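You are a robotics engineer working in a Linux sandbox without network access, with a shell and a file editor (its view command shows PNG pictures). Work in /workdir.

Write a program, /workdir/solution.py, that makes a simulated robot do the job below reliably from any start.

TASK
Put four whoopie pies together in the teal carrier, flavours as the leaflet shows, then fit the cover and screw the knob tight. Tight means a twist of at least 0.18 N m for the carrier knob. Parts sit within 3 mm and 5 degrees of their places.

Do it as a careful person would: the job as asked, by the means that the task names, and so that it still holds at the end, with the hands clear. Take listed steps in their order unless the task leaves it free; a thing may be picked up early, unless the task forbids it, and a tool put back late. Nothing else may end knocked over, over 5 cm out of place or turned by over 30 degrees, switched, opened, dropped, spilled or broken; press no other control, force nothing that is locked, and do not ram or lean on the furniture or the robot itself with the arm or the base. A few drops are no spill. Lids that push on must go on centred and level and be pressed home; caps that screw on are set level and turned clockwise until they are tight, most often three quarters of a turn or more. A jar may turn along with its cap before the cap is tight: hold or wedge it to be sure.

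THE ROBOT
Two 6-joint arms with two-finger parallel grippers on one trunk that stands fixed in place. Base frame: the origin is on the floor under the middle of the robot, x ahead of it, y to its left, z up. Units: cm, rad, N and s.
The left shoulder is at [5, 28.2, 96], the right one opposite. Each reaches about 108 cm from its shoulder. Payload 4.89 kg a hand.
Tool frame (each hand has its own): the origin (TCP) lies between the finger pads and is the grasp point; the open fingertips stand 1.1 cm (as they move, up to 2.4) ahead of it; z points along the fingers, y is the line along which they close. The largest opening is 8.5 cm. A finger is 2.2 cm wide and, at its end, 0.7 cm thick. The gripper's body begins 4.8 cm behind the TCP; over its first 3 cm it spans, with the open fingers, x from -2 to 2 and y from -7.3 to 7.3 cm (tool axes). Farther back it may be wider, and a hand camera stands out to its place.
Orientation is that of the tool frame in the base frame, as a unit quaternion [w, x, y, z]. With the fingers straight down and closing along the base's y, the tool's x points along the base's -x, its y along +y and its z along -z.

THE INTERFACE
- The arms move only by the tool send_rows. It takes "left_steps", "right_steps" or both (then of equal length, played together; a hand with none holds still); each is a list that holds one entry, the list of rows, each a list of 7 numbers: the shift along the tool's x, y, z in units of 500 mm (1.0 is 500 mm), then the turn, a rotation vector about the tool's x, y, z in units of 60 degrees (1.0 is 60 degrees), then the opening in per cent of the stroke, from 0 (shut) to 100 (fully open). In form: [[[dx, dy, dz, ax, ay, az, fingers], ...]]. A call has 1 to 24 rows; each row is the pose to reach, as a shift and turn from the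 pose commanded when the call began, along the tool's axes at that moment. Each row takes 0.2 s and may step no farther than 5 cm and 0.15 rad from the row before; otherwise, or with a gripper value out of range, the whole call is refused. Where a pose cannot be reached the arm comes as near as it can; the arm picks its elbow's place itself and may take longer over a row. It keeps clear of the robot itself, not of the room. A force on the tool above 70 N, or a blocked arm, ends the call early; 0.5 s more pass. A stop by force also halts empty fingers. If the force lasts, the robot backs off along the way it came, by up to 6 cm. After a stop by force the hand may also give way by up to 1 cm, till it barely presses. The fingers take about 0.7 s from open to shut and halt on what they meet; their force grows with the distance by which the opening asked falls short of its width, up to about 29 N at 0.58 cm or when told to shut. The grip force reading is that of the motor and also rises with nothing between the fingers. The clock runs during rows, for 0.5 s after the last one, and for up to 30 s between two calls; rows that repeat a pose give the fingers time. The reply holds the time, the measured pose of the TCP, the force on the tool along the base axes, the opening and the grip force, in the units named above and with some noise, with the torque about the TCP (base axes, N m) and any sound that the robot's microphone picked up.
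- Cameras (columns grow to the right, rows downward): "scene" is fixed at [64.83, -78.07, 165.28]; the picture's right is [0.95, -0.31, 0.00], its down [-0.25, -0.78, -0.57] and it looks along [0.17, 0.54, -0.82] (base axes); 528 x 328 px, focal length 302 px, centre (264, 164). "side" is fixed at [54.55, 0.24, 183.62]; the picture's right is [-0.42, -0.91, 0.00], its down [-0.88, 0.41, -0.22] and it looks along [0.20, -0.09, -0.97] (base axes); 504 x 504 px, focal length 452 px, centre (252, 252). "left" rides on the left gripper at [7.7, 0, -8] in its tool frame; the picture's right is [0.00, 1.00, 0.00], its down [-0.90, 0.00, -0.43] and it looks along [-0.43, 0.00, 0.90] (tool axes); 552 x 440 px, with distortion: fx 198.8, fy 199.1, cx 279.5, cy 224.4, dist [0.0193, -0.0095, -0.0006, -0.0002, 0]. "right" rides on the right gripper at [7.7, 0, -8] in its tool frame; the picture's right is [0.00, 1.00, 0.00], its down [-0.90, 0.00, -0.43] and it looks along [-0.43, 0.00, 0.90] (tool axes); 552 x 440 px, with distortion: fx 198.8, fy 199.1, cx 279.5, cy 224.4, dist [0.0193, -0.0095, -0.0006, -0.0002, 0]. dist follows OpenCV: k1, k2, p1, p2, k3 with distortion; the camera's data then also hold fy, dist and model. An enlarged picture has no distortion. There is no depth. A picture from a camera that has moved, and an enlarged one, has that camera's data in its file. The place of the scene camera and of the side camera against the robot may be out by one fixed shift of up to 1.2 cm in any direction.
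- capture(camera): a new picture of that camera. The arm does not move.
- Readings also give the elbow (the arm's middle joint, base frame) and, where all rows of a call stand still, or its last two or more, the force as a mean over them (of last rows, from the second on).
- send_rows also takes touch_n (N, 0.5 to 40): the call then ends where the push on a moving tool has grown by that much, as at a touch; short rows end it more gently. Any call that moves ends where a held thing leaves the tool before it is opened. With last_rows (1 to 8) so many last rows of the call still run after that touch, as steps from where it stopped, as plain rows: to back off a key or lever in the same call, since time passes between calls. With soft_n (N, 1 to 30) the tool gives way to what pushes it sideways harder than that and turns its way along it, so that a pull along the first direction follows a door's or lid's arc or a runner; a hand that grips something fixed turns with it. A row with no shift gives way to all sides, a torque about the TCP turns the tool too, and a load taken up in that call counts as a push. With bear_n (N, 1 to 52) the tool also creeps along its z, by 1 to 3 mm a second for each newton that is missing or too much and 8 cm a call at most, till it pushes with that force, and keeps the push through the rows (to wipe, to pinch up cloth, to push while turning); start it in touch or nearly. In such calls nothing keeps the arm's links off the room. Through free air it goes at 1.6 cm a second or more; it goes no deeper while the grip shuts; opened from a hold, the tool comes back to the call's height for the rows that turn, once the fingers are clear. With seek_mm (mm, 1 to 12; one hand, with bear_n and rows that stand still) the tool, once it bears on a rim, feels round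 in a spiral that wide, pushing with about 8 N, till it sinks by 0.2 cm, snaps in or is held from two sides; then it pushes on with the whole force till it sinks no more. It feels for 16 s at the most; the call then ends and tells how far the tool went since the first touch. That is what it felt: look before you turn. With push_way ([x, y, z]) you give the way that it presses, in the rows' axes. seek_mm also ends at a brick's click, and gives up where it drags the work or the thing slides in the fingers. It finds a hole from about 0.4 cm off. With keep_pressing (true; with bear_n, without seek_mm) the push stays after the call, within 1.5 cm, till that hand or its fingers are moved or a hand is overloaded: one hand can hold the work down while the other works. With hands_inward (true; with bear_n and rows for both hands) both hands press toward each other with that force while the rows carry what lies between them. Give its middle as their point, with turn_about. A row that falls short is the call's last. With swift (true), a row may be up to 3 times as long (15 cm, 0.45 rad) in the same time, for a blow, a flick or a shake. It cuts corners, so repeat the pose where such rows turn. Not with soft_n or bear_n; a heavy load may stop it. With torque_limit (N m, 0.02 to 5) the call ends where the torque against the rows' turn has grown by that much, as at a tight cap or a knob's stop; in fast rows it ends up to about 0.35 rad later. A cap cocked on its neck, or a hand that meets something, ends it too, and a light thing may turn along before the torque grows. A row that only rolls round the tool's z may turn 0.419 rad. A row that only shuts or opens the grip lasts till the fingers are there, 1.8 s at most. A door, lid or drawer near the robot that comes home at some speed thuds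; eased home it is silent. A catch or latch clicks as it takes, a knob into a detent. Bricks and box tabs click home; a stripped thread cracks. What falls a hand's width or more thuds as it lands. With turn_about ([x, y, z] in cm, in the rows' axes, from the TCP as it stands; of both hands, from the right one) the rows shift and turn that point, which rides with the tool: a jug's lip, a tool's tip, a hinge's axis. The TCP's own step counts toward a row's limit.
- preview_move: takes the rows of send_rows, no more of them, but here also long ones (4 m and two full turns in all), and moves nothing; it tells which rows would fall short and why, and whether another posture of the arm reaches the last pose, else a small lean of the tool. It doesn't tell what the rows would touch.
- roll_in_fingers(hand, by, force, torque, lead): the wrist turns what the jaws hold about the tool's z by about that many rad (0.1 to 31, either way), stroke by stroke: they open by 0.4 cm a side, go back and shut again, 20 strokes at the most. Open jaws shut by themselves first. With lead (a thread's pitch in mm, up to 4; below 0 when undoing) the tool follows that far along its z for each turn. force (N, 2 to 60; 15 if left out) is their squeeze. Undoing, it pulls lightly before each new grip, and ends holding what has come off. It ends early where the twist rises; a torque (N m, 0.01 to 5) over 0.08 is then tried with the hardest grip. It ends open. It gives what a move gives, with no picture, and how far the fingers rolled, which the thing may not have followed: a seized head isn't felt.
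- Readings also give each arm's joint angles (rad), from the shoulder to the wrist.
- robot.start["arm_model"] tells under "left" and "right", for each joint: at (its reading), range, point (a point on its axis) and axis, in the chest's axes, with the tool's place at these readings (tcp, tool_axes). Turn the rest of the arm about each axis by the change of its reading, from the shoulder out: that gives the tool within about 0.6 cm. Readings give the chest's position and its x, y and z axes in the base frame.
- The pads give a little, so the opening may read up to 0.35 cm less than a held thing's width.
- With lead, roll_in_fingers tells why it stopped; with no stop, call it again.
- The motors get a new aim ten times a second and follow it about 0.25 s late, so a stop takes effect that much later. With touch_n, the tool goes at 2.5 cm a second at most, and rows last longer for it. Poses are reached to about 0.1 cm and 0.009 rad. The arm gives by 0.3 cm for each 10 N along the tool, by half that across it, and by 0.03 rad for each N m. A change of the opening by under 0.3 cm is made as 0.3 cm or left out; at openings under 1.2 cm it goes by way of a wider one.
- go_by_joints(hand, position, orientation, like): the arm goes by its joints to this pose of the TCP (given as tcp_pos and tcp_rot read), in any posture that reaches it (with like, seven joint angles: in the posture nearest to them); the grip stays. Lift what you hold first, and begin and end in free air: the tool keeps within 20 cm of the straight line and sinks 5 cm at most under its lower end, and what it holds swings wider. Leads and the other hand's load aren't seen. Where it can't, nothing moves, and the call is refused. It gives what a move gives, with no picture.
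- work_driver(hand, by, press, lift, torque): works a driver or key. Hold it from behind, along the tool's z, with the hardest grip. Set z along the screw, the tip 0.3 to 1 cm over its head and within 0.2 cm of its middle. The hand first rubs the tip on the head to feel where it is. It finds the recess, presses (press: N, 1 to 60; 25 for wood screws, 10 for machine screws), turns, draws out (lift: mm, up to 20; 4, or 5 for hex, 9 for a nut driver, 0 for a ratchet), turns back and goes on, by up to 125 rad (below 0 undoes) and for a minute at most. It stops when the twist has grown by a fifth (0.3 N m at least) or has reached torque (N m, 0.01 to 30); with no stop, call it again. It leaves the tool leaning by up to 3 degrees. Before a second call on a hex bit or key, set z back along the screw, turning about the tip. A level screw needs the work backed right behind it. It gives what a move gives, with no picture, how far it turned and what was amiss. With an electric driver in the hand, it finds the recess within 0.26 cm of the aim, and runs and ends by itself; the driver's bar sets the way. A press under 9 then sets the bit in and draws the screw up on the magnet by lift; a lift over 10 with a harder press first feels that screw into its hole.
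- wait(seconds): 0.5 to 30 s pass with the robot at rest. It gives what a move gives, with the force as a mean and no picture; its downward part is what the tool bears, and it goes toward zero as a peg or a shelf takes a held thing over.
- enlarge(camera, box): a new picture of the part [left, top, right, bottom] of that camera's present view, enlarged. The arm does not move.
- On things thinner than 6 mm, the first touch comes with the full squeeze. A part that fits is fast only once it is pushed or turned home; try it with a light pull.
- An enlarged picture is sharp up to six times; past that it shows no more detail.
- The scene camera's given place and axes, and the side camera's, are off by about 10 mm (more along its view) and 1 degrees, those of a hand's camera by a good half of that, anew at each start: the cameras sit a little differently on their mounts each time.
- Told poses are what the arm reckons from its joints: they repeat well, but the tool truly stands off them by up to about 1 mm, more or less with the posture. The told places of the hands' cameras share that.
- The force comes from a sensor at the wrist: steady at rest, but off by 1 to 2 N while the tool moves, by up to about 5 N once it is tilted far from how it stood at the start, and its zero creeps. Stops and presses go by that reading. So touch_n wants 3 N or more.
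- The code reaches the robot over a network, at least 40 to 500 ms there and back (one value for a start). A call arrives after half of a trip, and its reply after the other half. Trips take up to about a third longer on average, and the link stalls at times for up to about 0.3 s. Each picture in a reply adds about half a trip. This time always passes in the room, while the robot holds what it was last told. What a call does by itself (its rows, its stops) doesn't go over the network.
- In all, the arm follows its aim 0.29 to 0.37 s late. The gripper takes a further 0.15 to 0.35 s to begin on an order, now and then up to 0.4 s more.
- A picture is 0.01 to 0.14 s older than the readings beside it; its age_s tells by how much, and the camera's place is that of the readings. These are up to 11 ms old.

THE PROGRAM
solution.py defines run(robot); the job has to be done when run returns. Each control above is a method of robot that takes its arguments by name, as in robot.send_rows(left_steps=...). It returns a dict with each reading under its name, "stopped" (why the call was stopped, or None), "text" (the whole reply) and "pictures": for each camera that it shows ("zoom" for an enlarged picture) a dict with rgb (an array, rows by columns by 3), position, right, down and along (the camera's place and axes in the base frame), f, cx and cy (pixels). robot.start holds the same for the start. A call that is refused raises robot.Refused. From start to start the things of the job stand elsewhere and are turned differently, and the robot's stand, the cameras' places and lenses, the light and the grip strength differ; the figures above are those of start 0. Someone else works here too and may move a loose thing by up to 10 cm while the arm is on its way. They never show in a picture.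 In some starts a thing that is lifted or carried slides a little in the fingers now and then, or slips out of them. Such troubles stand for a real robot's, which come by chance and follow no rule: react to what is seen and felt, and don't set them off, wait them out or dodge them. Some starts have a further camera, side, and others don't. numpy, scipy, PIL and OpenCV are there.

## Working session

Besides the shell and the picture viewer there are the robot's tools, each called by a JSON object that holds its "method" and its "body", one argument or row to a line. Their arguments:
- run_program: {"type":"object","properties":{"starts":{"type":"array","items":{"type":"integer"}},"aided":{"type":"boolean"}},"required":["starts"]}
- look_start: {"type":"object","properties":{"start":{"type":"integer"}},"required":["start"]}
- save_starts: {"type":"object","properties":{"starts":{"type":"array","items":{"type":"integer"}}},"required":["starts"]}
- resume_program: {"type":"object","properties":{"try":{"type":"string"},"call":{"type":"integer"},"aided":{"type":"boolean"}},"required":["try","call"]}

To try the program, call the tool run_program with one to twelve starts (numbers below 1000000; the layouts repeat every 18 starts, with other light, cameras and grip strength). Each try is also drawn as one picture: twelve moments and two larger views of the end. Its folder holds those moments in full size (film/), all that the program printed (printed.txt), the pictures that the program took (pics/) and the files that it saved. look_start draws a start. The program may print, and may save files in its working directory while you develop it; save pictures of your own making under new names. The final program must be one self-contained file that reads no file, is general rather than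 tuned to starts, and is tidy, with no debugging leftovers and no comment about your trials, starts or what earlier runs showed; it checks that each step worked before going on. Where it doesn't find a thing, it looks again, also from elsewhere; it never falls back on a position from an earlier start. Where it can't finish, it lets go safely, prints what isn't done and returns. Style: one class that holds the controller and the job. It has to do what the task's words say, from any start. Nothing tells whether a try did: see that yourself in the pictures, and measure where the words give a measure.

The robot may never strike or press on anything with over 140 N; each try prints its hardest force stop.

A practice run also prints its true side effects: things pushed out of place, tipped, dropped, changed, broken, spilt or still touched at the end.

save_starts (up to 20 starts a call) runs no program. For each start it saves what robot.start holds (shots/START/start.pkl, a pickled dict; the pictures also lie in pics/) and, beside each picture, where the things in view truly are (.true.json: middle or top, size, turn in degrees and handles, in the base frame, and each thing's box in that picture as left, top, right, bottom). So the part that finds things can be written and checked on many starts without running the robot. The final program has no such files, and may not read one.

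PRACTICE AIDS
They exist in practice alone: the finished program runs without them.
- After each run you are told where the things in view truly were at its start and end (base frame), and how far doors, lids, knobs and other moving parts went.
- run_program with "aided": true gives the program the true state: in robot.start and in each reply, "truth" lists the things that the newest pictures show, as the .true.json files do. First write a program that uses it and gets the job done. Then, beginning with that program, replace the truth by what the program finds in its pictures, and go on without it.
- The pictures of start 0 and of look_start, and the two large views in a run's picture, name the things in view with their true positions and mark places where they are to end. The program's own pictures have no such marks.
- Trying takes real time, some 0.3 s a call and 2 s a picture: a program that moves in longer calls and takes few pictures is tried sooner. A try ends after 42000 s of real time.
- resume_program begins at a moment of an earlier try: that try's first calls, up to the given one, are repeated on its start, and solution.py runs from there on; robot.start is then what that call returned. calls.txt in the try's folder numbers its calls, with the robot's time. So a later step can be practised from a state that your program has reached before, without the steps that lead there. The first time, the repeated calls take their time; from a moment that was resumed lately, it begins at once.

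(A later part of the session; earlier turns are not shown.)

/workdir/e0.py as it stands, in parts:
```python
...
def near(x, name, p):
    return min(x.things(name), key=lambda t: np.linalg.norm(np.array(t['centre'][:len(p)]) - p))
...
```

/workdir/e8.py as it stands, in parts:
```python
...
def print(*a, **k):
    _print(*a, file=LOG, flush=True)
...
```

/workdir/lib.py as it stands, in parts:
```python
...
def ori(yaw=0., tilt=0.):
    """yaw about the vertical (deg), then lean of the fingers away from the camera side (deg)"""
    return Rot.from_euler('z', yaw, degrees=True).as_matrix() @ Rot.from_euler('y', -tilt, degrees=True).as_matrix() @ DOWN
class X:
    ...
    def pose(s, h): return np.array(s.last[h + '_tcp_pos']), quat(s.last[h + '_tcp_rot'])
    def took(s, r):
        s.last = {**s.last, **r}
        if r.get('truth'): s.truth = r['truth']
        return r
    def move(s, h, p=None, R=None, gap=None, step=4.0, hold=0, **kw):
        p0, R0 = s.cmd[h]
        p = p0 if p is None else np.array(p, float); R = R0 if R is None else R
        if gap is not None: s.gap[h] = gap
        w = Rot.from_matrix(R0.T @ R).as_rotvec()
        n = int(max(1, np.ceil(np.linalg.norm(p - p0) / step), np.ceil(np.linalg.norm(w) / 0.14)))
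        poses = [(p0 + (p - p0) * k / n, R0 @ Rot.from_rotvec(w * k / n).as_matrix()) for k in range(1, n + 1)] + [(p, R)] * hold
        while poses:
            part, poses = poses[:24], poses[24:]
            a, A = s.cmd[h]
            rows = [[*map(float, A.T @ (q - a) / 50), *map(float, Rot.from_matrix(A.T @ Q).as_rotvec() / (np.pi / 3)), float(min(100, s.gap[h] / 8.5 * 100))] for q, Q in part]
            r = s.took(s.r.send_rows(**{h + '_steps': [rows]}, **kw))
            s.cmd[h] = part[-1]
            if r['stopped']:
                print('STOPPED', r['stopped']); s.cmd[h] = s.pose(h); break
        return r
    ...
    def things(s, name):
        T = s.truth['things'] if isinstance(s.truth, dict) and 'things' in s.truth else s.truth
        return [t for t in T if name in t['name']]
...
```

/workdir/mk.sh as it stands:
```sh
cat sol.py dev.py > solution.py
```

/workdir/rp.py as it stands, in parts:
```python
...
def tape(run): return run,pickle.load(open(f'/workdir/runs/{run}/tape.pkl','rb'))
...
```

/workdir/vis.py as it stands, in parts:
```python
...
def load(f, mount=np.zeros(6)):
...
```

```bash
cd /workdir; sh mk.sh; python - <<'EOF'
import pickle, numpy as np
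for s in (2,4,5,6,7,8):
    st,out=pickle.load(open(f'runs/015_start{s}/out.pkl','rb')); n={'A':1,'B':1,'C':3}[st]
    fin=np.array([o[-2][:7] for o in out])
    print('==',s,st,'stops',sum(any(c[-1] for c in o) for o in out),'Lgap',[round(float(np.median(fin[i:i+22,1])),2) for i in range(0,130,22)],'LF',[round(float(np.median(fin[i:i+22,2])),1) for i in range(0,130,22)],'RF',[round(float(np.median(fin[i:i+22,4])),1) for i in range(0,130,22)])
    cmd={'A':[(4.6,4.15)],'B':[(4.6,4.15)],'C':[(5.5,5.0),(4.95,4.5),(4.6,4.15)]}[st]; k=0
    for i,o in enumerate(out):
        bad=any(c[1]<w[0]-.1 or c[3]<w[1]-.1 for c,w in zip(o,cmd))
        if bad and k<6: k+=1; print('  ',i,' | '.join('%.1f L%.2f/%.1f R%.2f/%.1f%s'%(*c[:5],'!' if c[-1] else '') for c in o))
    print('   nbad',sum(any(c[1]<w[0]-.1 or c[3]<w[1]-.1 for c,w in zip(o,cmd)) for o in out))
EOF
```

```text
== 2 A stops 33 Lgap [4.59, 4.59, 4.59, 4.59, 4.59, 4.59] LF [0.1, 0.1, 0.1, 0.0, 0.0, 0.1] RF [1.8, 1.6, 1.4, 1.6, 1.6, 1.8]
   31 1.9 L4.59/0.1 R4.03/2.4 | 1.8 L6.41/0.1 R5.85/0.1
   62 1.9 L4.59/0.1 R4.03/2.5 | 1.6 L6.41/0.0 R5.85/0.1
   78 1.9 L4.59/0.1 R4.03/2.4 | 1.6 L6.41/0.1 R5.85/0.0
   114 1.8 L4.59/0.0 R4.03/2.8 | 1.6 L6.41/0.0 R5.85/0.1
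   124 1.8 L4.59/0.1 R3.95/3.6 | 1.7 L6.41/0.0 R5.85/0.0
   nbad 5
== 4 A stops 41 Lgap [4.72, 4.68, 4.68, 4.68, 4.68, 4.68] LF [3.0, 1.9, 2.1, 2.0, 2.1, 2.0] RF [4.0, 3.5, 0.0, 0.1, 0.0, 0.1]
   1 2.5 L4.40/20.2 R4.36/4.2 | 0.6 L4.72/3.1 R4.36/4.0! | 1.7 L6.40/0.1 R5.84/0.1
   12 2.6 L4.20/15.4 R4.32/4.8 | 0.6 L4.80/4.9 R4.32/4.3! | 1.7 L6.44/0.0 R5.80/0.1
   46 2.4 L4.08/11.9 R4.16/0.1 | 0.8 L4.72/2.0 R4.16/0.0! | 1.4 L6.40/0.0 R5.88/0.0
   80 2.3 L4.16/14.2 R4.16/0.1 | 0.6 L5.60/0.3 R4.16/0.1! | 1.7 L6.40/0.1 R5.84/0.0
   98 2.3 L4.20/15.7 R4.16/0.2 | 0.7 L4.72/1.8 R4.16/0.0! | 1.5 L6.40/0.0 R5.84/0.0
   nbad 5
== 5 B stops 0 Lgap [4.71, 4.67, 4.67, 4.67, 4.67, 4.67] LF [3.2, 3.1, 3.2, 3.3, 3.3, 3.2] RF [3.9, 3.8, 3.6, 3.8, 3.7, 3.0]
   nbad 0
== 6 B stops 82 Lgap [4.72, 4.72, 4.62, 4.64, 4.59, 4.59] LF [5.7, 5.1, 3.9, 3.8, 4.5, 4.4] RF [1.5, 1.6, 0.8, 0.8, 0.5, 0.1]
   9 2.7 L4.35/17.7 R4.21/1.8! | 0.9 L4.72/4.4 R4.21/1.0 | 1.5 L6.48/0.1 R5.75/0.1
   63 2.4 L5.00/0.9 R3.59/8.5! | 0.7 L4.56/18.5 R4.21/0.1! | 1.5 L6.37/0.1 R5.81/0.0
   nbad 2
== 7 C stops 30 Lgap [4.59, 4.65, 4.59, 4.65, 4.59, 4.59] LF [2.0, 1.8, 1.8, 1.6, 1.7, 1.6] RF [1.1, 1.1, 1.0, 0.9, 0.9, 1.1]
   8 1.7 L5.52/0.0 R4.96/0.1 | 1.7 L4.96/0.4 R4.50/0.0 | 1.9 L4.68/1.3 R4.03/1.6! | 1.2 L4.68/1.4 R4.03/1.2 | 1.7 L6.45/0.1 R5.83/0.2
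   15 1.7 L5.52/0.0 R4.99/0.0 | 1.9 L4.96/0.1 R4.50/0.1 | 1.5 L4.56/2.7 R4.03/1.0 | 1.9 L6.39/0.0 R5.83/0.0
   18 1.7 L5.55/0.1 R4.99/0.2 | 1.8 L4.96/0.0 R4.50/0.1 | 1.5 L4.56/2.1 R4.03/1.3 | 1.7 L6.39/0.1 R5.83/0.1
   21 1.8 L5.55/0.0 R4.99/0.0 | 1.5 L4.96/0.1 R4.50/0.0 | 2.1 L4.68/1.0 R4.03/1.9! | 1.1 L4.68/1.5 R4.03/1.2 | 1.7 L6.45/0.0 R5.80/0.1
   24 1.8 L5.52/0.2 R4.96/0.2 | 1.7 L4.96/0.1 R4.50/0.0 | 1.7 L4.53/2.7 R4.00/1.9 | 1.7 L6.39/0.1 R5.80/0.0
   27 1.7 L5.55/0.0 R4.96/0.0 | 1.7 L4.96/0.1 R4.50/0.0 | 2.0 L4.59/1.8 R4.03/1.9 | 2.0 L6.39/0.1 R5.83/0.0
   nbad 36
== 8 C stops 30 Lgap [4.63, 4.6, 4.56, 4.6, 4.6, 4.62] LF [1.2, 1.3, 1.6, 1.6, 1.4, 1.4] RF [2.0, 2.0, 1.7, 1.4, 1.8, 1.6]
   1 1.5 L5.56/0.0 R5.04/0.0 | 1.8 L4.99/0.7 R4.60/1.0! | 1.9 L4.49/3.8 R4.28/2.4! | 1.3 L4.49/2.9 R4.28/1.5! | 1.5 L6.43/0.1 R5.83/0.1
   5 1.5 L5.47/0.1 R4.96/0.1 | 1.6 L4.99/0.3 R4.49/0.5 | 1.7 L4.04/0.0 R4.28/1.7! | 0.9 L4.72/0.6 R4.28/1.7 | 1.8 L6.40/0.0 R5.83/0.1
   7 1.5 L5.47/0.0 R4.99/0.0 | 1.5 L4.99/0.0 R4.51/0.2 | 1.3 L4.63/1.9 R4.04/3.9 | 1.8 L6.43/0.1 R5.83/0.0
   13 1.5 L5.52/0.0 R4.99/0.1 | 1.5 L4.92/0.1 R4.51/0.0 | 1.3 L4.60/1.0 R4.04/3.6 | 1.6 L6.36/0.0 R5.80/0.1
   14 1.5 L5.47/0.0 R4.99/0.0 | 1.5 L4.96/0.1 R4.51/0.1 | 1.5 L4.63/1.2 R4.04/3.1 | 1.5 L6.40/0.0 R5.80/0.0
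   nbad 5
```

```bash
cd /workdir; python - <<'EOF'
import pickle, numpy as np
for s in (2,4,5,6,7,8):
    st,out=pickle.load(open(f'runs/015_start{s}/out.pkl','rb'))
    print('==',s,st)
    k=2 if st=='C' else 0
    print(' R',' '.join('%.1f:%.2f/%.1f%s'%(o[k][0],o[k][3],o[k][4],'!'+('r' if 'right' in o[k][-1] else 'l') if o[k][-1] else '') for o in out[:11]))
    if s>4: print(' L',' '.join('%.2f/%.1f'%(o[k][1],o[k][2]) for o in out[:11]))
    if st=='C': print(' 2nd',' '.join('%.1f:%.2f/%.1f,%.2f/%.1f'%(o[1][:5]) for o in out[:4]))
    print(' dur',dict(zip(*[a.tolist() for a in np.unique([o[k][0] for o in out],return_counts=True)])))
EOF
```

```text
== 2 A
 R 1.9:4.28/4.7 1.8:4.28/4.5 1.9:4.31/4.0 2.7:4.23/12.6 2.0:4.20/1.8 2.0:4.28/0.7!r 1.8:4.20/2.0 2.3:4.12/2.6 2.0:4.12/2.6 2.0:4.17/1.9 2.1:4.20/1.5
 dur {1.8: 31, 1.9: 16, 2.0: 46, 2.1: 14, 2.2: 9, 2.3: 5, 2.4: 2, 2.5: 3, 2.6: 2, 2.7: 1, 2.8: 1}
== 4 A
 R 1.7:4.32/5.0 2.5:4.36/4.2 1.7:4.32/4.5 1.9:4.36/4.5 1.7:4.36/4.3 2.1:4.40/3.6 2.7:4.32/4.7 1.7:4.36/3.3 1.7:4.32/4.0 1.8:4.36/3.9 1.9:4.32/4.2
 dur {1.6: 5, 1.7: 38, 1.8: 5, 1.9: 25, 2.0: 8, 2.1: 12, 2.2: 10, 2.3: 12, 2.4: 5, 2.5: 6, 2.6: 2, 2.7: 2}
== 5 B
 R 2.6:4.35/4.3 2.6:4.35/3.5 2.6:4.35/3.9 2.6:4.35/3.9 2.6:4.35/3.8 2.6:4.35/4.7 2.6:4.35/3.9 2.6:4.35/3.9 2.6:4.35/4.3 2.4:4.35/3.9 2.4:4.35/4.2
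 L 4.77/3.3 4.77/3.4 4.77/3.6 4.71/3.2 4.77/3.2 4.71/3.3 4.67/3.3 4.67/3.3 4.77/2.8 4.77/2.7 4.77/3.0
 dur {2.0: 1, 2.1: 1, 2.2: 78, 2.3: 1, 2.4: 38, 2.6: 10, 2.8: 1}
== 6 B
 R 2.6:4.24/0.5!r 2.4:4.08/2.2 3.0:4.16/1.7 2.7:4.21/2.0!l 2.3:4.16/1.7 2.6:4.08/1.9!l 2.7:4.16/1.8!l 2.8:4.21/0.8!l 2.7:4.16/0.8!l 2.7:4.21/1.8!l 2.9:4.16/0.8!l
 L 5.05/5.4 4.59/5.5 4.67/5.3 5.59/0.1 4.64/5.8 4.72/6.7 5.05/11.5 5.59/0.1 5.05/10.2 4.35/17.7 4.83/6.9
 dur {2.1: 2, 2.3: 6, 2.4: 11, 2.5: 12, 2.6: 20, 2.7: 24, 2.8: 20, 2.9: 8, 3.0: 17, 3.1: 4, 3.2: 4, 3.4: 1, 3.7: 1}
== 7 C
 R 1.8:4.19/4.2 2.1:4.19/4.3!l 1.6:4.19/4.4 1.8:4.19/0.1!l 2.1:4.19/1.5!r 2.1:4.19/0.4 1.9:4.09/0.9 1.8:4.19/0.8 1.9:4.03/1.6!l 1.7:4.15/0.6 1.5:4.19/0.2
 L 4.59/5.7 4.71/1.2 4.50/3.2 4.68/1.8 4.56/2.5 4.68/2.0 4.56/2.5 4.56/2.0 4.68/1.3 4.56/2.1 4.53/2.0
 2nd 1.7:4.99/2.3,4.50/2.7 1.7:5.05/1.9,4.56/2.1 2.0:4.99/0.1,4.50/1.6 1.7:4.99/0.6,4.53/2.3
 dur {1.3: 15, 1.4: 8, 1.5: 6, 1.6: 2, 1.7: 4, 1.8: 7, 1.9: 8, 2.0: 72, 2.1: 7, 2.2: 1}
== 8 C
 R 1.8:4.20/5.8!l 1.9:4.28/2.4!r 1.8:4.28/1.2!l 2.2:4.20/2.5 1.8:4.12/0.1!l 1.7:4.28/1.7!r 1.8:4.24/2.3!l 1.3:4.04/3.9 1.7:4.28/1.8!r 1.8:4.28/1.2!r 1.7:4.24/2.1
 L 4.68/1.5 4.49/3.8 4.72/1.4 4.51/3.3 4.72/1.7 4.04/0.0 4.72/1.4 4.63/1.9 4.51/1.8 4.68/0.2 4.56/1.2
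 2nd 1.7:4.99/1.4,4.49/2.7 1.8:4.99/0.7,4.60/1.0 1.5:4.99/0.8,4.49/0.4 1.7:4.99/0.5,4.56/0.1
 dur {1.1: 19, 1.2: 5, 1.3: 3, 1.5: 3, 1.6: 1, 1.7: 23, 1.8: 59, 1.9: 12, 2.0: 3, 2.1: 1, 2.2: 1}
```

```bash
cd /workdir; python - <<'EOF'
import sys; sys.path.insert(0,'/workdir')
from rp import *
import re,glob
T=tape('014_start2')[1]
e=[t for t in T if t[0]=='enlarge'][3]; print({k:(v if k!='pictures' else '..') for k,v in e[2].items()})
for d in sorted(glob.glob('runs/01[1-5]_start*')):
    L=[l.split() for l in open(d+'/calls.txt')]; 
    try: dt=[float(b[1])-float(a[1]) for a,b in zip(L,L[1:]) if b[3] in('enlarge','capture')]
    except Exception: continue
    if dt: print(d[5:],round(min(dt),2),round(float(np.median(dt)),2),end='; ')
EOF
```

```text
{'stopped': None, 'text': '1.90 times; it has an f, cx and cy of its own', '1.90 times; it has an f, cx and cy of its own': '', 'pictures': '..'}
011_start1 0.2 0.3; 011_start10 0.1 0.2; 011_start13 0.0 0.1; 011_start15 0.2 0.3; 011_start3 0.1 0.1; 011_start5 0.1 0.1; 011_start7 0.2 0.2; 011_start9 0.3 0.3; 012_start9 0.3 0.3; 013_start10 0.1 0.2; 013_start14 0.1 0.1; 013_start3 0.1 0.1; 013_start9 0.3 0.3; 014_start10 0.1 0.2; 014_start14 0.1 0.1; 014_start15 0.2 0.3; 014_start2 0.1 0.1; 014_start3 0.1 0.1; 014_start9 0.3 0.3; 015_start2 0.1 0.15; 015_start4 0.0 0.05; 015_start5 0.1 0.2; 015_start6 0.1 0.15; 015_start7 0.2 0.25; 015_start8 0.0 0.05; 
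```

```bash
cd /workdir; cat > e10.py <<'EOF'
def run(robot):
    import pickle
    x = X(robot); rot = int(robot.start['right_tcp_pos'][0] * 100) % 4; out = []
    def rd(h, t, r): return (round(r['time_s'] - t, 1), r[h + '_finger_gap'], r[h + '_grip_force'], r[h + '_ft_force'][2], bool(r['stopped']))
    def go(h, rows):
        t = x.last['time_s']
        r = x.took(robot.send_rows(**{h + '_steps': [[[0, 0, z / 50, 0, 0, 0, g / .085] for z, g in rows]]}))
        return rd(h, t, r)
    def wait(h, s=0.5):
        t = x.last['time_s']; return rd(h, t, x.took(robot.wait(seconds=s)))
    for h, name, wide, shut, z, home, yaw in (('right', ' filling', 5.8, 4.15, 76.9, [72, -38, 97], 60), ('left', 'cake cap', 6.4, 4.5, 77.5, [74, 20, 97], 0)):
        x.move(h, home, ori(0), gap=wide); x.took(robot.capture(camera=h))
        P = [t for t in x.things(name) if (t['tilt'] > 90 or h == 'right') and 'tray' not in t['name']][:4]
        for j, t in enumerate(P):
            st = 'AEFH'[(j + rot) % 4]
            for zz in (86, 81):
                x.move(h, [*t['centre'][:2], zz], ori(yaw)); x.took(robot.capture(camera=h)); t = near(x, t['name'], t['centre'][:2])
            x.move(h, [*t['centre'][:2], 81]); x.move(h, [*t['centre'][:2], z], step=1, hold=1)
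            O = []
            for k in range(45):
                if st == 'A': o = [go(h, [(0, shut)] * 3)]
                if st == 'E': o = [go(h, [(-.2, shut)]), wait(h)]
                if st == 'F': o = [go(h, [(-.1, shut), (-.2, shut), (-.3, shut), (-.2, shut)])]
                if st == 'H': o = [go(h, [(-.1 - .1 * (i % 2), g) for i, g in enumerate(np.linspace(wide, shut, 11)[1:])])]
                o.append(wait(h))
                if o[0][-1]: o.append(go(h, [(0, shut)]))
                x.cmd[h] = x.pose(h); x.move(h, [*t['centre'][:2], z], ori(yaw), gap=wide, hold=2); O.append(o)
                if len(O) > 8 and np.median([q[-1][2] for q in O[-4:]]) < np.median([q[-1][2] for q in O[:3]]) - 1.8: break
            out.append((h, t['name'], st, O)); x.move(h, [*t['centre'][:2], 86])
        x.move(h, [62, home[1] * 40 / abs(home[1]), 97], ori(0))
    pickle.dump(out, open('out.pkl', 'wb'))
EOF
sed "s/print('STOPPED', r\['stopped'\]); //" lib.py > /tmp/lib.py; cat /tmp/lib.py e0.py e10.py > solution.py; python -c "import ast;ast.parse(open('/workdir/solution.py').read())"
```

```text
(no output)
```

{"method": "run_program", "body": {
  "starts": [2,4,6,7,8],
  "aided": true
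}}

```text
start 2: the program ran to its end; ended at 1063 s after 725 calls; force stops 0; side effects: pie low0 broken; pie low1 broken; pie cream1 broken; picture: runs/016_start2/film.png
truly, at the start (base frame, cm): pie carrier middle [83.5, -11.4, 78.8], turned 83.0 degrees; chocolate cake cap middle [74.8, 9.9, 75.3], turned 169.0 degrees; marshmallow filling middle [81.5, -35.7, 75.0], turned -79.0 degrees; chocolate cake cap middle [76.4, 18.4, 75.3], turned -101.0 degrees; red velvet cake cap middle [66.3, 11.5, 75.3], turned -151.0 degrees; marshmallow filling middle [66.5, -46.7, 75.0], turned -79.0 degrees; red velvet cake cap middle [84.8, 16.8, 75.3], turned -31.0 degrees; chocolate cake cap middle [78.0, 26.8, 75.3], turned -111.0 degrees; mint filling middle [65.0, -38.9, 75.0], turned -79.0 degrees; chocolate cake cap middle [69.5, 28.4, 75.3], turned 39.0 degrees; vanilla cake cap middle [67.9, 19.9, 75.3], turned -71.0 degrees; strawberry filling middle [73.1, -37.3, 75.0], turned -79.0 degrees; vanilla cake cap middle [83.2, 8.3, 75.3], turned 109.0 degrees; carrier cover middle [81.5, -52.3, 78.3], turned -79.0 degrees; carrier knob middle [86.4, 25.2, 75.9], turned -101.0 degrees
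truly, at the end (base frame, cm): pie carrier middle [83.5, -11.4, 78.8], turned 83.0 degrees; chocolate cake cap middle [74.7, 9.9, 75.3], turned 165.0 degrees; marshmallow filling middle [81.5, -35.7, 75.0], turned -75.0 degrees; chocolate cake cap middle [76.4, 18.3, 75.3], turned -101.0 degrees; red velvet cake cap middle [66.3, 11.5, 75.3], turned -152.0 degrees; marshmallow filling middle [66.6, -46.4, 75.0], turned -75.0 degrees; red velvet cake cap middle [84.8, 16.8, 75.3], turned -31.0 degrees; chocolate cake cap middle [78.0, 26.8, 75.3], turned -105.0 degrees; mint filling middle [65.1, -38.8, 75.0], turned -75.0 degrees; chocolate cake cap middle [69.5, 28.4, 75.3], turned 39.0 degrees; vanilla cake cap middle [67.9, 19.9, 75.3], turned -75.0 degrees; strawberry filling middle [73.1, -37.2, 75.0], turned -75.0 degrees; vanilla cake cap middle [83.2, 8.3, 75.3], turned 109.0 degrees; carrier cover middle [81.7, -52.4, 78.3], turned -79.0 degrees; carrier knob middle [86.4, 25.2, 75.9], turned -101.0 degrees; filling tray middle [77.3, -48.2, 74.5], turned -79.0 degrees

start 4: the program ran to its end; ended at 1213 s after 884 calls; force stops 0; side effects: none; picture: runs/016_start4/film.png
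truly, at the start (base frame, cm): pie carrier middle [88.1, -12.2, 78.8], turned -101.0 degrees; chocolate cake cap middle [81.3, 10.6, 75.3], turned 173.0 degrees; marshmallow filling middle [93.0, -32.4, 75.0], turned -94.0 degrees; chocolate cake cap middle [82.3, 19.2, 75.3], turned -97.0 degrees; red velvet cake cap middle [72.7, 11.7, 75.3], turned -147.0 degrees; marshmallow filling middle [75.7, -39.3, 75.0], turned -94.0 degrees; red velvet cake cap middle [90.8, 18.1, 75.3], turned -27.0 degrees; chocolate cake cap middle [83.4, 27.7, 75.3], turned -107.0 degrees; mint filling middle [76.3, -31.3, 75.0], turned -94.0 degrees; chocolate cake cap middle [74.8, 28.8, 75.3], turned 43.0 degrees; vanilla cake cap middle [73.8, 20.2, 75.3], turned -67.0 degrees; strawberry filling middle [84.5, -31.9, 75.0], turned -94.0 degrees; vanilla cake cap middle [89.8, 9.6, 75.3], turned 113.0 degrees; carrier cover middle [88.8, -48.5, 78.3], turned -94.0 degrees; carrier knob middle [91.9, 26.7, 75.9], turned -97.0 degrees; cake tray middle [82.3, 19.2, 74.5], turned -97.0 degrees
truly, at the end (base frame, cm): pie carrier middle [88.1, -12.2, 78.8], turned -101.0 degrees; chocolate cake cap middle [82.9, 13.2, 75.3], turned 165.0 degrees; marshmallow filling middle [93.1, -32.1, 75.0], turned -105.0 degrees; chocolate cake cap middle [82.4, 19.5, 75.3], turned -97.0 degrees; red velvet cake cap middle [72.7, 11.7, 75.3], turned -137.0 degrees; marshmallow filling middle [75.8, -39.2, 75.0], turned -105.0 degrees; red velvet cake cap middle [90.9, 18.1, 75.3], turned -27.0 degrees; chocolate cake cap middle [83.6, 27.7, 75.3], turned -105.0 degrees; mint filling middle [76.3, -31.1, 75.0], turned -102.0 degrees; chocolate cake cap middle [74.8, 28.8, 75.3], turned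 43.0 degrees; vanilla cake cap middle [73.8, 20.2, 75.3], turned -75.0 degrees; strawberry filling middle [84.6, -31.8, 75.0], turned -105.0 degrees; vanilla cake cap middle [89.8, 9.6, 75.3], turned 113.0 degrees; carrier cover middle [89.0, -48.6, 78.3], turned -94.0 degrees; carrier knob middle [91.9, 26.7, 75.9], turned -97.0 degrees; filling tray middle [85.8, -43.5, 74.5], turned -94.0 degrees

start 6: the program ran to its end; ended at 1019 s after 710 calls; force stops 0; side effects: pie cream0 broken; pie cream1 broken; pie cream2 broken; pie cream3 broken; picture: runs/016_start6/film.png
truly, at the start (base frame, cm): pie carrier middle [90.1, -17.4, 78.8], turned -100.0 degrees; chocolate cake cap middle [83.6, 9.2, 75.3], turned -166.0 degrees; marshmallow filling middle [91.6, -37.3, 75.0], turned -89.0 degrees; chocolate cake cap middle [81.5, 17.5, 75.3], turned -76.0 degrees; red velvet cake cap middle [75.2, 7.1, 75.3], turned -126.0 degrees; marshmallow filling middle [74.9, -45.7, 75.0], turned -89.0 degrees; red velvet cake cap middle [89.9, 19.6, 75.3], turned -6.0 degrees; chocolate cake cap middle [79.5, 25.9, 75.3], turned -86.0 degrees; mint filling middle [74.8, -37.7, 75.0], turned -89.0 degrees; chocolate cake cap middle [71.1, 23.9, 75.3], turned 64.0 degrees; vanilla cake cap middle [73.2, 15.5, 75.3], turned -46.0 degrees; strawberry filling middle [83.1, -37.5, 75.0], turned -89.0 degrees; vanilla cake cap middle [91.9, 11.2, 75.3], turned 134.0 degrees; carrier cover middle [88.8, -53.7, 78.3], turned -89.0 degrees; carrier knob middle [87.8, 27.9, 75.9], turned -76.0 degrees; cake tray middle [81.5, 17.5, 74.5], turned -76.0 degrees
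truly, at the end (base frame, cm): pie carrier middle [90.1, -17.4, 78.8], turned -100.0 degrees; chocolate cake cap middle [83.7, 9.2, 75.3], turned -165.0 degrees; marshmallow filling middle [91.6, -37.3, 75.0], turned -88.0 degrees; chocolate cake cap middle [81.6, 17.5, 75.3], turned -76.0 degrees; red velvet cake cap middle [75.2, 7.1, 75.3], turned -135.0 degrees; marshmallow filling middle [74.9, -45.8, 75.0], turned -88.0 degrees; red velvet cake cap middle [89.9, 19.6, 75.3], turned -6.0 degrees; chocolate cake cap middle [79.5, 25.9, 75.3], turned -75.0 degrees; mint filling middle [77.4, -39.1, 75.0], turned -87.0 degrees; chocolate cake cap middle [71.2, 23.8, 75.3], turned 64.0 degrees; vanilla cake cap middle [73.4, 15.5, 75.3], turned -45.0 degrees; strawberry filling middle [83.1, -37.5, 75.0], turned -89.0 degrees; vanilla cake cap middle [92.0, 11.2, 75.3], turned 134.0 degrees; carrier cover middle [88.9, -53.7, 78.3], turned -89.0 degrees; carrier knob middle [87.9, 27.9, 75.9], turned -76.0 degrees; filling tray middle [85.3, -49.0, 74.5], turned -89.0 degrees

start 7: the program ran to its end; ended at 1476 s after 974 calls; force stops 0; side effects: pie low0 broken; pie cream0 broken; pie low1 broken; pie cream1 broken; pie low2 broken; pie low3 broken; picture: runs/016_start7/film.png
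truly, at the start (base frame, cm): pie carrier middle [80.7, -16.7, 78.8], turned -96.0 degrees; chocolate cake cap middle [80.5, 6.5, 75.3], turned -169.0 degrees; marshmallow filling middle [85.5, -35.5, 75.0], turned -91.0 degrees; chocolate cake cap middle [78.9, 14.9, 75.3], turned -79.0 degrees; red velvet cake cap middle [72.1, 4.9, 75.3], turned -129.0 degrees; marshmallow filling middle [68.5, -43.1, 75.0], turned -91.0 degrees; red velvet cake cap middle [87.4, 16.5, 75.3], turned -9.0 degrees; chocolate cake cap middle [77.3, 23.4, 75.3], turned -89.0 degrees; mint filling middle [68.7, -35.1, 75.0], turned -91.0 degrees; chocolate cake cap middle [68.9, 21.8, 75.3], turned 61.0 degrees; vanilla cake cap middle [70.5, 13.3, 75.3], turned -49.0 degrees; strawberry filling middle [77.0, -35.3, 75.0], turned -91.0 degrees; vanilla cake cap middle [89.0, 8.1, 75.3], turned 131.0 degrees; carrier cover middle [82.0, -51.7, 78.3], turned -91.0 degrees; carrier knob middle [85.8, 25.0, 75.9], turned -79.0 degrees; filling tray middle [78.7, -46.9, 74.5], turned -91.0 degrees
truly, at the end (base frame, cm): pie carrier middle [80.7, -16.7, 78.8], turned -96.0 degrees; chocolate cake cap middle [80.6, 6.5, 75.3], turned -165.0 degrees; marshmallow filling middle [85.4, -35.4, 75.0], turned -92.0 degrees; chocolate cake cap middle [78.9, 14.9, 75.3], turned -79.0 degrees; red velvet cake cap middle [71.8, 4.9, 75.3], turned -135.0 degrees; marshmallow filling middle [68.4, -43.1, 75.0], turned -97.0 degrees; red velvet cake cap middle [87.4, 16.5, 75.3], turned -9.0 degrees; chocolate cake cap middle [77.7, 23.4, 75.3], turned -84.0 degrees; mint filling middle [69.0, -34.6, 75.0], turned -96.0 degrees; chocolate cake cap middle [68.9, 21.8, 75.3], turned 61.0 degrees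; vanilla cake cap middle [70.4, 13.3, 75.3], turned -45.0 degrees; strawberry filling middle [76.9, -35.4, 75.0], turned -96.0 degrees; vanilla cake cap middle [89.0, 8.1, 75.3], turned 131.0 degrees; carrier cover middle [82.1, -51.8, 78.3], turned -91.0 degrees; carrier knob middle [85.8, 25.0, 75.9], turned -79.0 degrees; filling tray middle [78.7, -46.9, 74.5], turned -91.0 degrees

start 8: the program ran to its end; ended at 1024 s after 739 calls; force stops 0; side effects: pie cream0 broken; pie low1 broken; pie cream1 broken; pie low2 broken; pie cream2 broken; pie low3 broken; picture: runs/016_start8/film.png
truly, at the start (base frame, cm): pie carrier middle [85.1, -10.6, 78.8], turned -93.0 degrees; chocolate cake cap middle [81.6, 15.9, 75.3], turned 173.0 degrees; marshmallow filling middle [91.9, -32.7, 75.0], turned -94.0 degrees; chocolate cake cap middle [82.7, 24.4, 75.3], turned -97.0 degrees; red velvet cake cap middle [73.0, 16.9, 75.3], turned -147.0 degrees; marshmallow filling middle [74.6, -39.6, 75.0], turned -94.0 degrees; red velvet cake cap middle [91.2, 23.3, 75.3], turned -27.0 degrees; chocolate cake cap middle [83.7, 32.9, 75.3], turned -107.0 degrees; mint filling middle [75.1, -31.6, 75.0], turned -94.0 degrees; chocolate cake cap middle [75.2, 34.0, 75.3], turned 43.0 degrees; vanilla cake cap middle [74.1, 25.5, 75.3], turned -67.0 degrees; strawberry filling middle [83.4, -32.1, 75.0], turned -94.0 degrees; vanilla cake cap middle [90.1, 14.8, 75.3], turned 113.0 degrees; carrier cover middle [87.7, -48.8, 78.3], turned -94.0 degrees; carrier knob middle [92.3, 31.8, 75.9], turned -97.0 degrees; cake tray middle [82.7, 24.4, 74.5], turned -97.0 degrees
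truly, at the end (base frame, cm): pie carrier middle [85.1, -10.6, 78.8], turned -93.0 degrees; chocolate cake cap middle [81.5, 15.9, 75.3], turned 166.0 degrees; marshmallow filling middle [91.8, -32.9, 75.0], turned -104.0 degrees; chocolate cake cap middle [82.7, 24.4, 75.3], turned -97.0 degrees; red velvet cake cap middle [73.2, 16.8, 75.3], turned -146.0 degrees; marshmallow filling middle [74.7, -39.5, 75.0], turned -104.0 degrees; red velvet cake cap middle [91.2, 23.3, 75.3], turned -27.0 degrees; chocolate cake cap middle [84.0, 32.8, 75.3], turned -105.0 degrees; mint filling middle [75.1, -31.6, 75.0], turned -97.0 degrees; chocolate cake cap middle [75.2, 34.0, 75.3], turned 43.0 degrees; vanilla cake cap middle [74.2, 25.4, 75.3], turned -74.0 degrees; strawberry filling middle [83.5, -32.0, 75.0], turned -101.0 degrees; vanilla cake cap middle [90.1, 14.8, 75.3], turned 113.0 degrees; carrier cover middle [87.9, -48.9, 78.3], turned -94.0 degrees; carrier knob middle [92.3, 31.8, 75.9], turned -97.0 degrees; filling tray middle [84.6, -43.7, 74.5], turned -94.0 degrees
```

```bash
cd /workdir; sh mk.sh; python - <<'EOF'
import pickle, numpy as np
for s in (2,4,6,7,8):
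    out=pickle.load(open(f'runs/016_start{s}/out.pkl','rb')); print('==',s)
    for h,name,st,O in out:
        F=np.array([o[-1][2] for o in O]); shut=4.15 if h=='right' else 4.5
        ev=[i for i,o in enumerate(O) if any(c[1]<shut-.17 or (c[2]>7 and c[1]<shut+.15) for c in o)]
        # first cycle after which the force stays low
        base=np.median(F[:2]); d=next((i for i in range(len(F)) if np.median(F[i:i+3])<base-1.2 and F[i]<base-.9),None)
        print(' ',h[0],st,'n',len(O),'F0',F[:3].round(1).tolist(),'end %.1f'%np.median(F[-4:]),'drop@',d,'stops',sum(o[0][-1] for o in O),'over',len(ev),' '.join('%.1f:%.2f/%.1f%s'%(*c[:3],'!'*c[-1]) for c in O[d if d is not None else ev[0] if ev else 0]))
EOF
```

```text
== 2
  r A n 11 F0 [4.8, 3.9, 4.0] end 2.1 drop@ 3 stops 1 over 0 2.7:4.23/0.0 1.1:4.20/3.4
  r E n 45 F0 [4.1, 1.8, 2.4] end 1.6 drop@ 13 stops 3 over 4 1.7:3.89/0.0 1.1:4.23/1.0 1.2:4.23/0.9
  r F n 45 F0 [4.3, 3.7, 4.5] end 4.2 drop@ None stops 2 over 1 2.5:4.59/15.6! 1.1:4.12/9.8 1.8:4.28/4.3
  r H n 9 F0 [5.3, 4.8, 5.1] end 3.2 drop@ 5 stops 1 over 0 2.8:4.20/4.8 1.2:4.20/4.1
  l A n 9 F0 [5.6, 4.6, 4.7] end 2.2 drop@ 3 stops 0 over 0 1.9:4.68/4.3 1.1:4.68/3.9
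  l E n 21 F0 [5.0, 4.2, 5.1] end 3.1 drop@ 18 stops 0 over 2 1.8:4.00/15.8 1.2:4.56/2.7 1.1:4.59/1.7
  l F n 11 F0 [4.9, 4.6, 4.3] end 2.7 drop@ 3 stops 1 over 1 2.6:4.03/18.7 1.1:4.59/2.1
  l H n 45 F0 [2.2, 3.0, 3.8] end 2.8 drop@ None stops 1 over 2 3.5:4.68/2.5! 1.2:3.95/14.3 1.0:4.59/2.2
== 4
  r A n 31 F0 [5.1, 5.1, 4.4] end 2.8 drop@ 16 stops 1 over 1 2.3:4.28/1.9 1.1:4.36/3.7
  r E n 45 F0 [4.4, 4.9, 4.0] end 2.8 drop@ 29 stops 0 over 2 1.5:4.32/3.1 1.1:4.32/3.0 1.1:4.32/3.5
  r F n 20 F0 [4.0, 4.4, 4.2] end 2.3 drop@ 16 stops 1 over 1 1.4:4.24/2.9 1.1:4.24/2.3
  r H n 45 F0 [4.5, 3.6, 3.8] end 2.5 drop@ 28 stops 5 over 3 2.7:4.24/3.4 1.1:4.24/2.8
  l A n 20 F0 [3.5, 4.4, 4.2] end 2.3 drop@ 13 stops 1 over 0 1.7:4.60/1.7 1.0:4.60/2.1
  l E n 27 F0 [4.5, 3.8, 3.7] end 2.0 drop@ 24 stops 0 over 1 1.5:4.68/3.7 1.0:4.08/14.1 1.1:4.60/1.8
  l F n 45 F0 [3.9, 3.6, 2.8] end 2.8 drop@ 12 stops 1 over 2 1.5:4.60/2.6 1.1:4.60/2.5
  l H n 14 F0 [4.5, 4.7, 4.3] end 2.5 drop@ 6 stops 0 over 1 2.7:4.56/3.1 1.1:4.56/3.0
== 6
  r F n 9 F0 [5.6, 4.9, 5.5] end 1.7 drop@ 5 stops 2 over 1 2.1:4.29/1.5! 1.1:4.29/1.4 0.9:4.29/1.3
  r H n 9 F0 [5.7, 3.5, 5.9] end 1.4 drop@ 3 stops 5 over 0 3.8:4.29/2.3! 1.1:4.16/0.0 0.9:4.24/0.1
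  r A n 9 F0 [6.5, 6.4, 6.5] end 1.8 drop@ 4 stops 3 over 0 2.1:4.32/4.9! 1.1:4.16/2.6 0.9:4.16/2.8
  r E n 9 F0 [3.9, 5.5, 2.1] end 1.6 drop@ 2 stops 0 over 2 1.6:3.73/0.3 1.1:4.16/2.9 1.1:4.16/2.1
  l F n 45 F0 [2.4, 4.4, 2.4] end 3.8 drop@ None stops 6 over 4 2.8:4.64/2.3! 1.1:4.16/16.8 0.9:4.64/2.4!
  l H n 45 F0 [4.7, 4.3, 4.1] end 3.5 drop@ 42 stops 14 over 6 3.5:4.59/7.8! 1.1:5.08/2.2 1.5:5.48/0.1!
  l A n 14 F0 [10.9, 3.9, 0.0] end 1.9 drop@ 1 stops 7 over 2 1.7:4.67/4.1 1.1:4.67/3.9
  l E n 45 F0 [3.3, 3.2, 3.8] end 6.0 drop@ None stops 2 over 26 1.6:4.16/17.1 1.1:4.56/4.2 1.1:4.56/3.3
== 7
  r H n 9 F0 [4.6, 3.8, 5.4] end 1.4 drop@ 3 stops 1 over 0 3.8:4.99/1.4! 1.2:4.12/0.0 1.1:4.15/0.6
  r A n 45 F0 [1.4, 0.6, 1.7] end 1.6 drop@ None stops 1 over 0 2.3:4.19/1.3! 1.2:4.15/1.7 1.1:4.15/1.4
  r E n 45 F0 [4.8, 3.3, 4.4] end 3.8 drop@ None stops 0 over 0 1.8:4.19/4.8 1.2:4.19/4.8 1.2:4.19/4.8
  r F n 26 F0 [3.7, 4.3, 4.1] end 1.8 drop@ 23 stops 1 over 0 2.2:4.25/3.0! 1.3:4.19/1.3 1.1:4.19/1.7
  l H n 9 F0 [5.4, 3.8, 4.5] end 2.1 drop@ 4 stops 2 over 0 3.5:4.56/2.2! 1.2:4.56/1.9 1.1:4.56/1.6
  l A n 45 F0 [2.8, 3.8, 2.6] end 2.0 drop@ 6 stops 3 over 0 1.9:4.56/1.7 1.3:4.56/1.9
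  l E n 45 F0 [1.8, 2.4, 2.4] end 1.6 drop@ None stops 4 over 2 1.8:3.91/10.9 1.3:5.52/1.0 1.2:4.50/1.9
  l F n 45 F0 [5.3, 1.7, 2.0] end 1.6 drop@ 1 stops 3 over 0 2.5:4.68/1.0! 1.3:4.53/1.6 1.8:4.50/1.7
== 8
  r A n 45 F0 [4.8, 1.3, 2.0] end 1.6 drop@ 4 stops 7 over 0 1.7:4.15/1.7 1.1:4.15/2.1
  r E n 45 F0 [4.3, 0.0, 1.9] end 2.0 drop@ None stops 0 over 2 1.6:3.67/0.3 1.1:4.28/2.0 1.0:5.16/0.0
  r F n 9 F0 [7.6, 3.9, 4.0] end 2.2 drop@ 1 stops 3 over 1 1.5:4.32/4.6 1.0:4.32/3.9
  r H n 45 F0 [2.7, 2.8, 1.2] end 1.6 drop@ 2 stops 10 over 0 3.2:4.49/0.1! 1.1:4.20/1.5 0.9:4.20/1.2
  l A n 9 F0 [5.7, 6.6, 4.5] end 3.8 drop@ 2 stops 0 over 1 1.9:4.63/3.9 1.1:4.63/4.5
  l E n 9 F0 [4.6, 4.1, 2.0] end 2.0 drop@ 2 stops 0 over 1 1.8:4.84/0.1 1.1:4.44/2.8 1.1:4.44/2.0
  l F n 28 F0 [5.2, 3.4, 3.8] end 1.6 drop@ 6 stops 2 over 0 1.5:4.60/3.1 1.1:4.60/2.8
  l H n 9 F0 [6.5, 6.2, 2.1] end 2.5 drop@ 2 stops 4 over 0 3.4:4.56/2.0! 1.0:4.56/2.3 0.9:4.56/2.1
```

```bash
cd /workdir && ls && wc -l sol.py dev.py
```

```text
chk.py
dev.py
e0.py
e1.py
e10.py
e2.py
e3.py
e4.py
e5.py
e6.py
e7.py
e8.py
e9.py
ed.py
lg.py
lg.sh
lib.py
mk.sh
mont.py
mounts.pkl
old11.py
old12.py
pics
rp.py
runs
shots
sol.py
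sol_v1.py
solution.py
start0
summ.py
t1.py
t2.py
t3.py
t4.py
t5.py
t6.py
t7.py
truth.py
v
vis.py
 1101 sol.py
   93 dev.py
 1194 total
```

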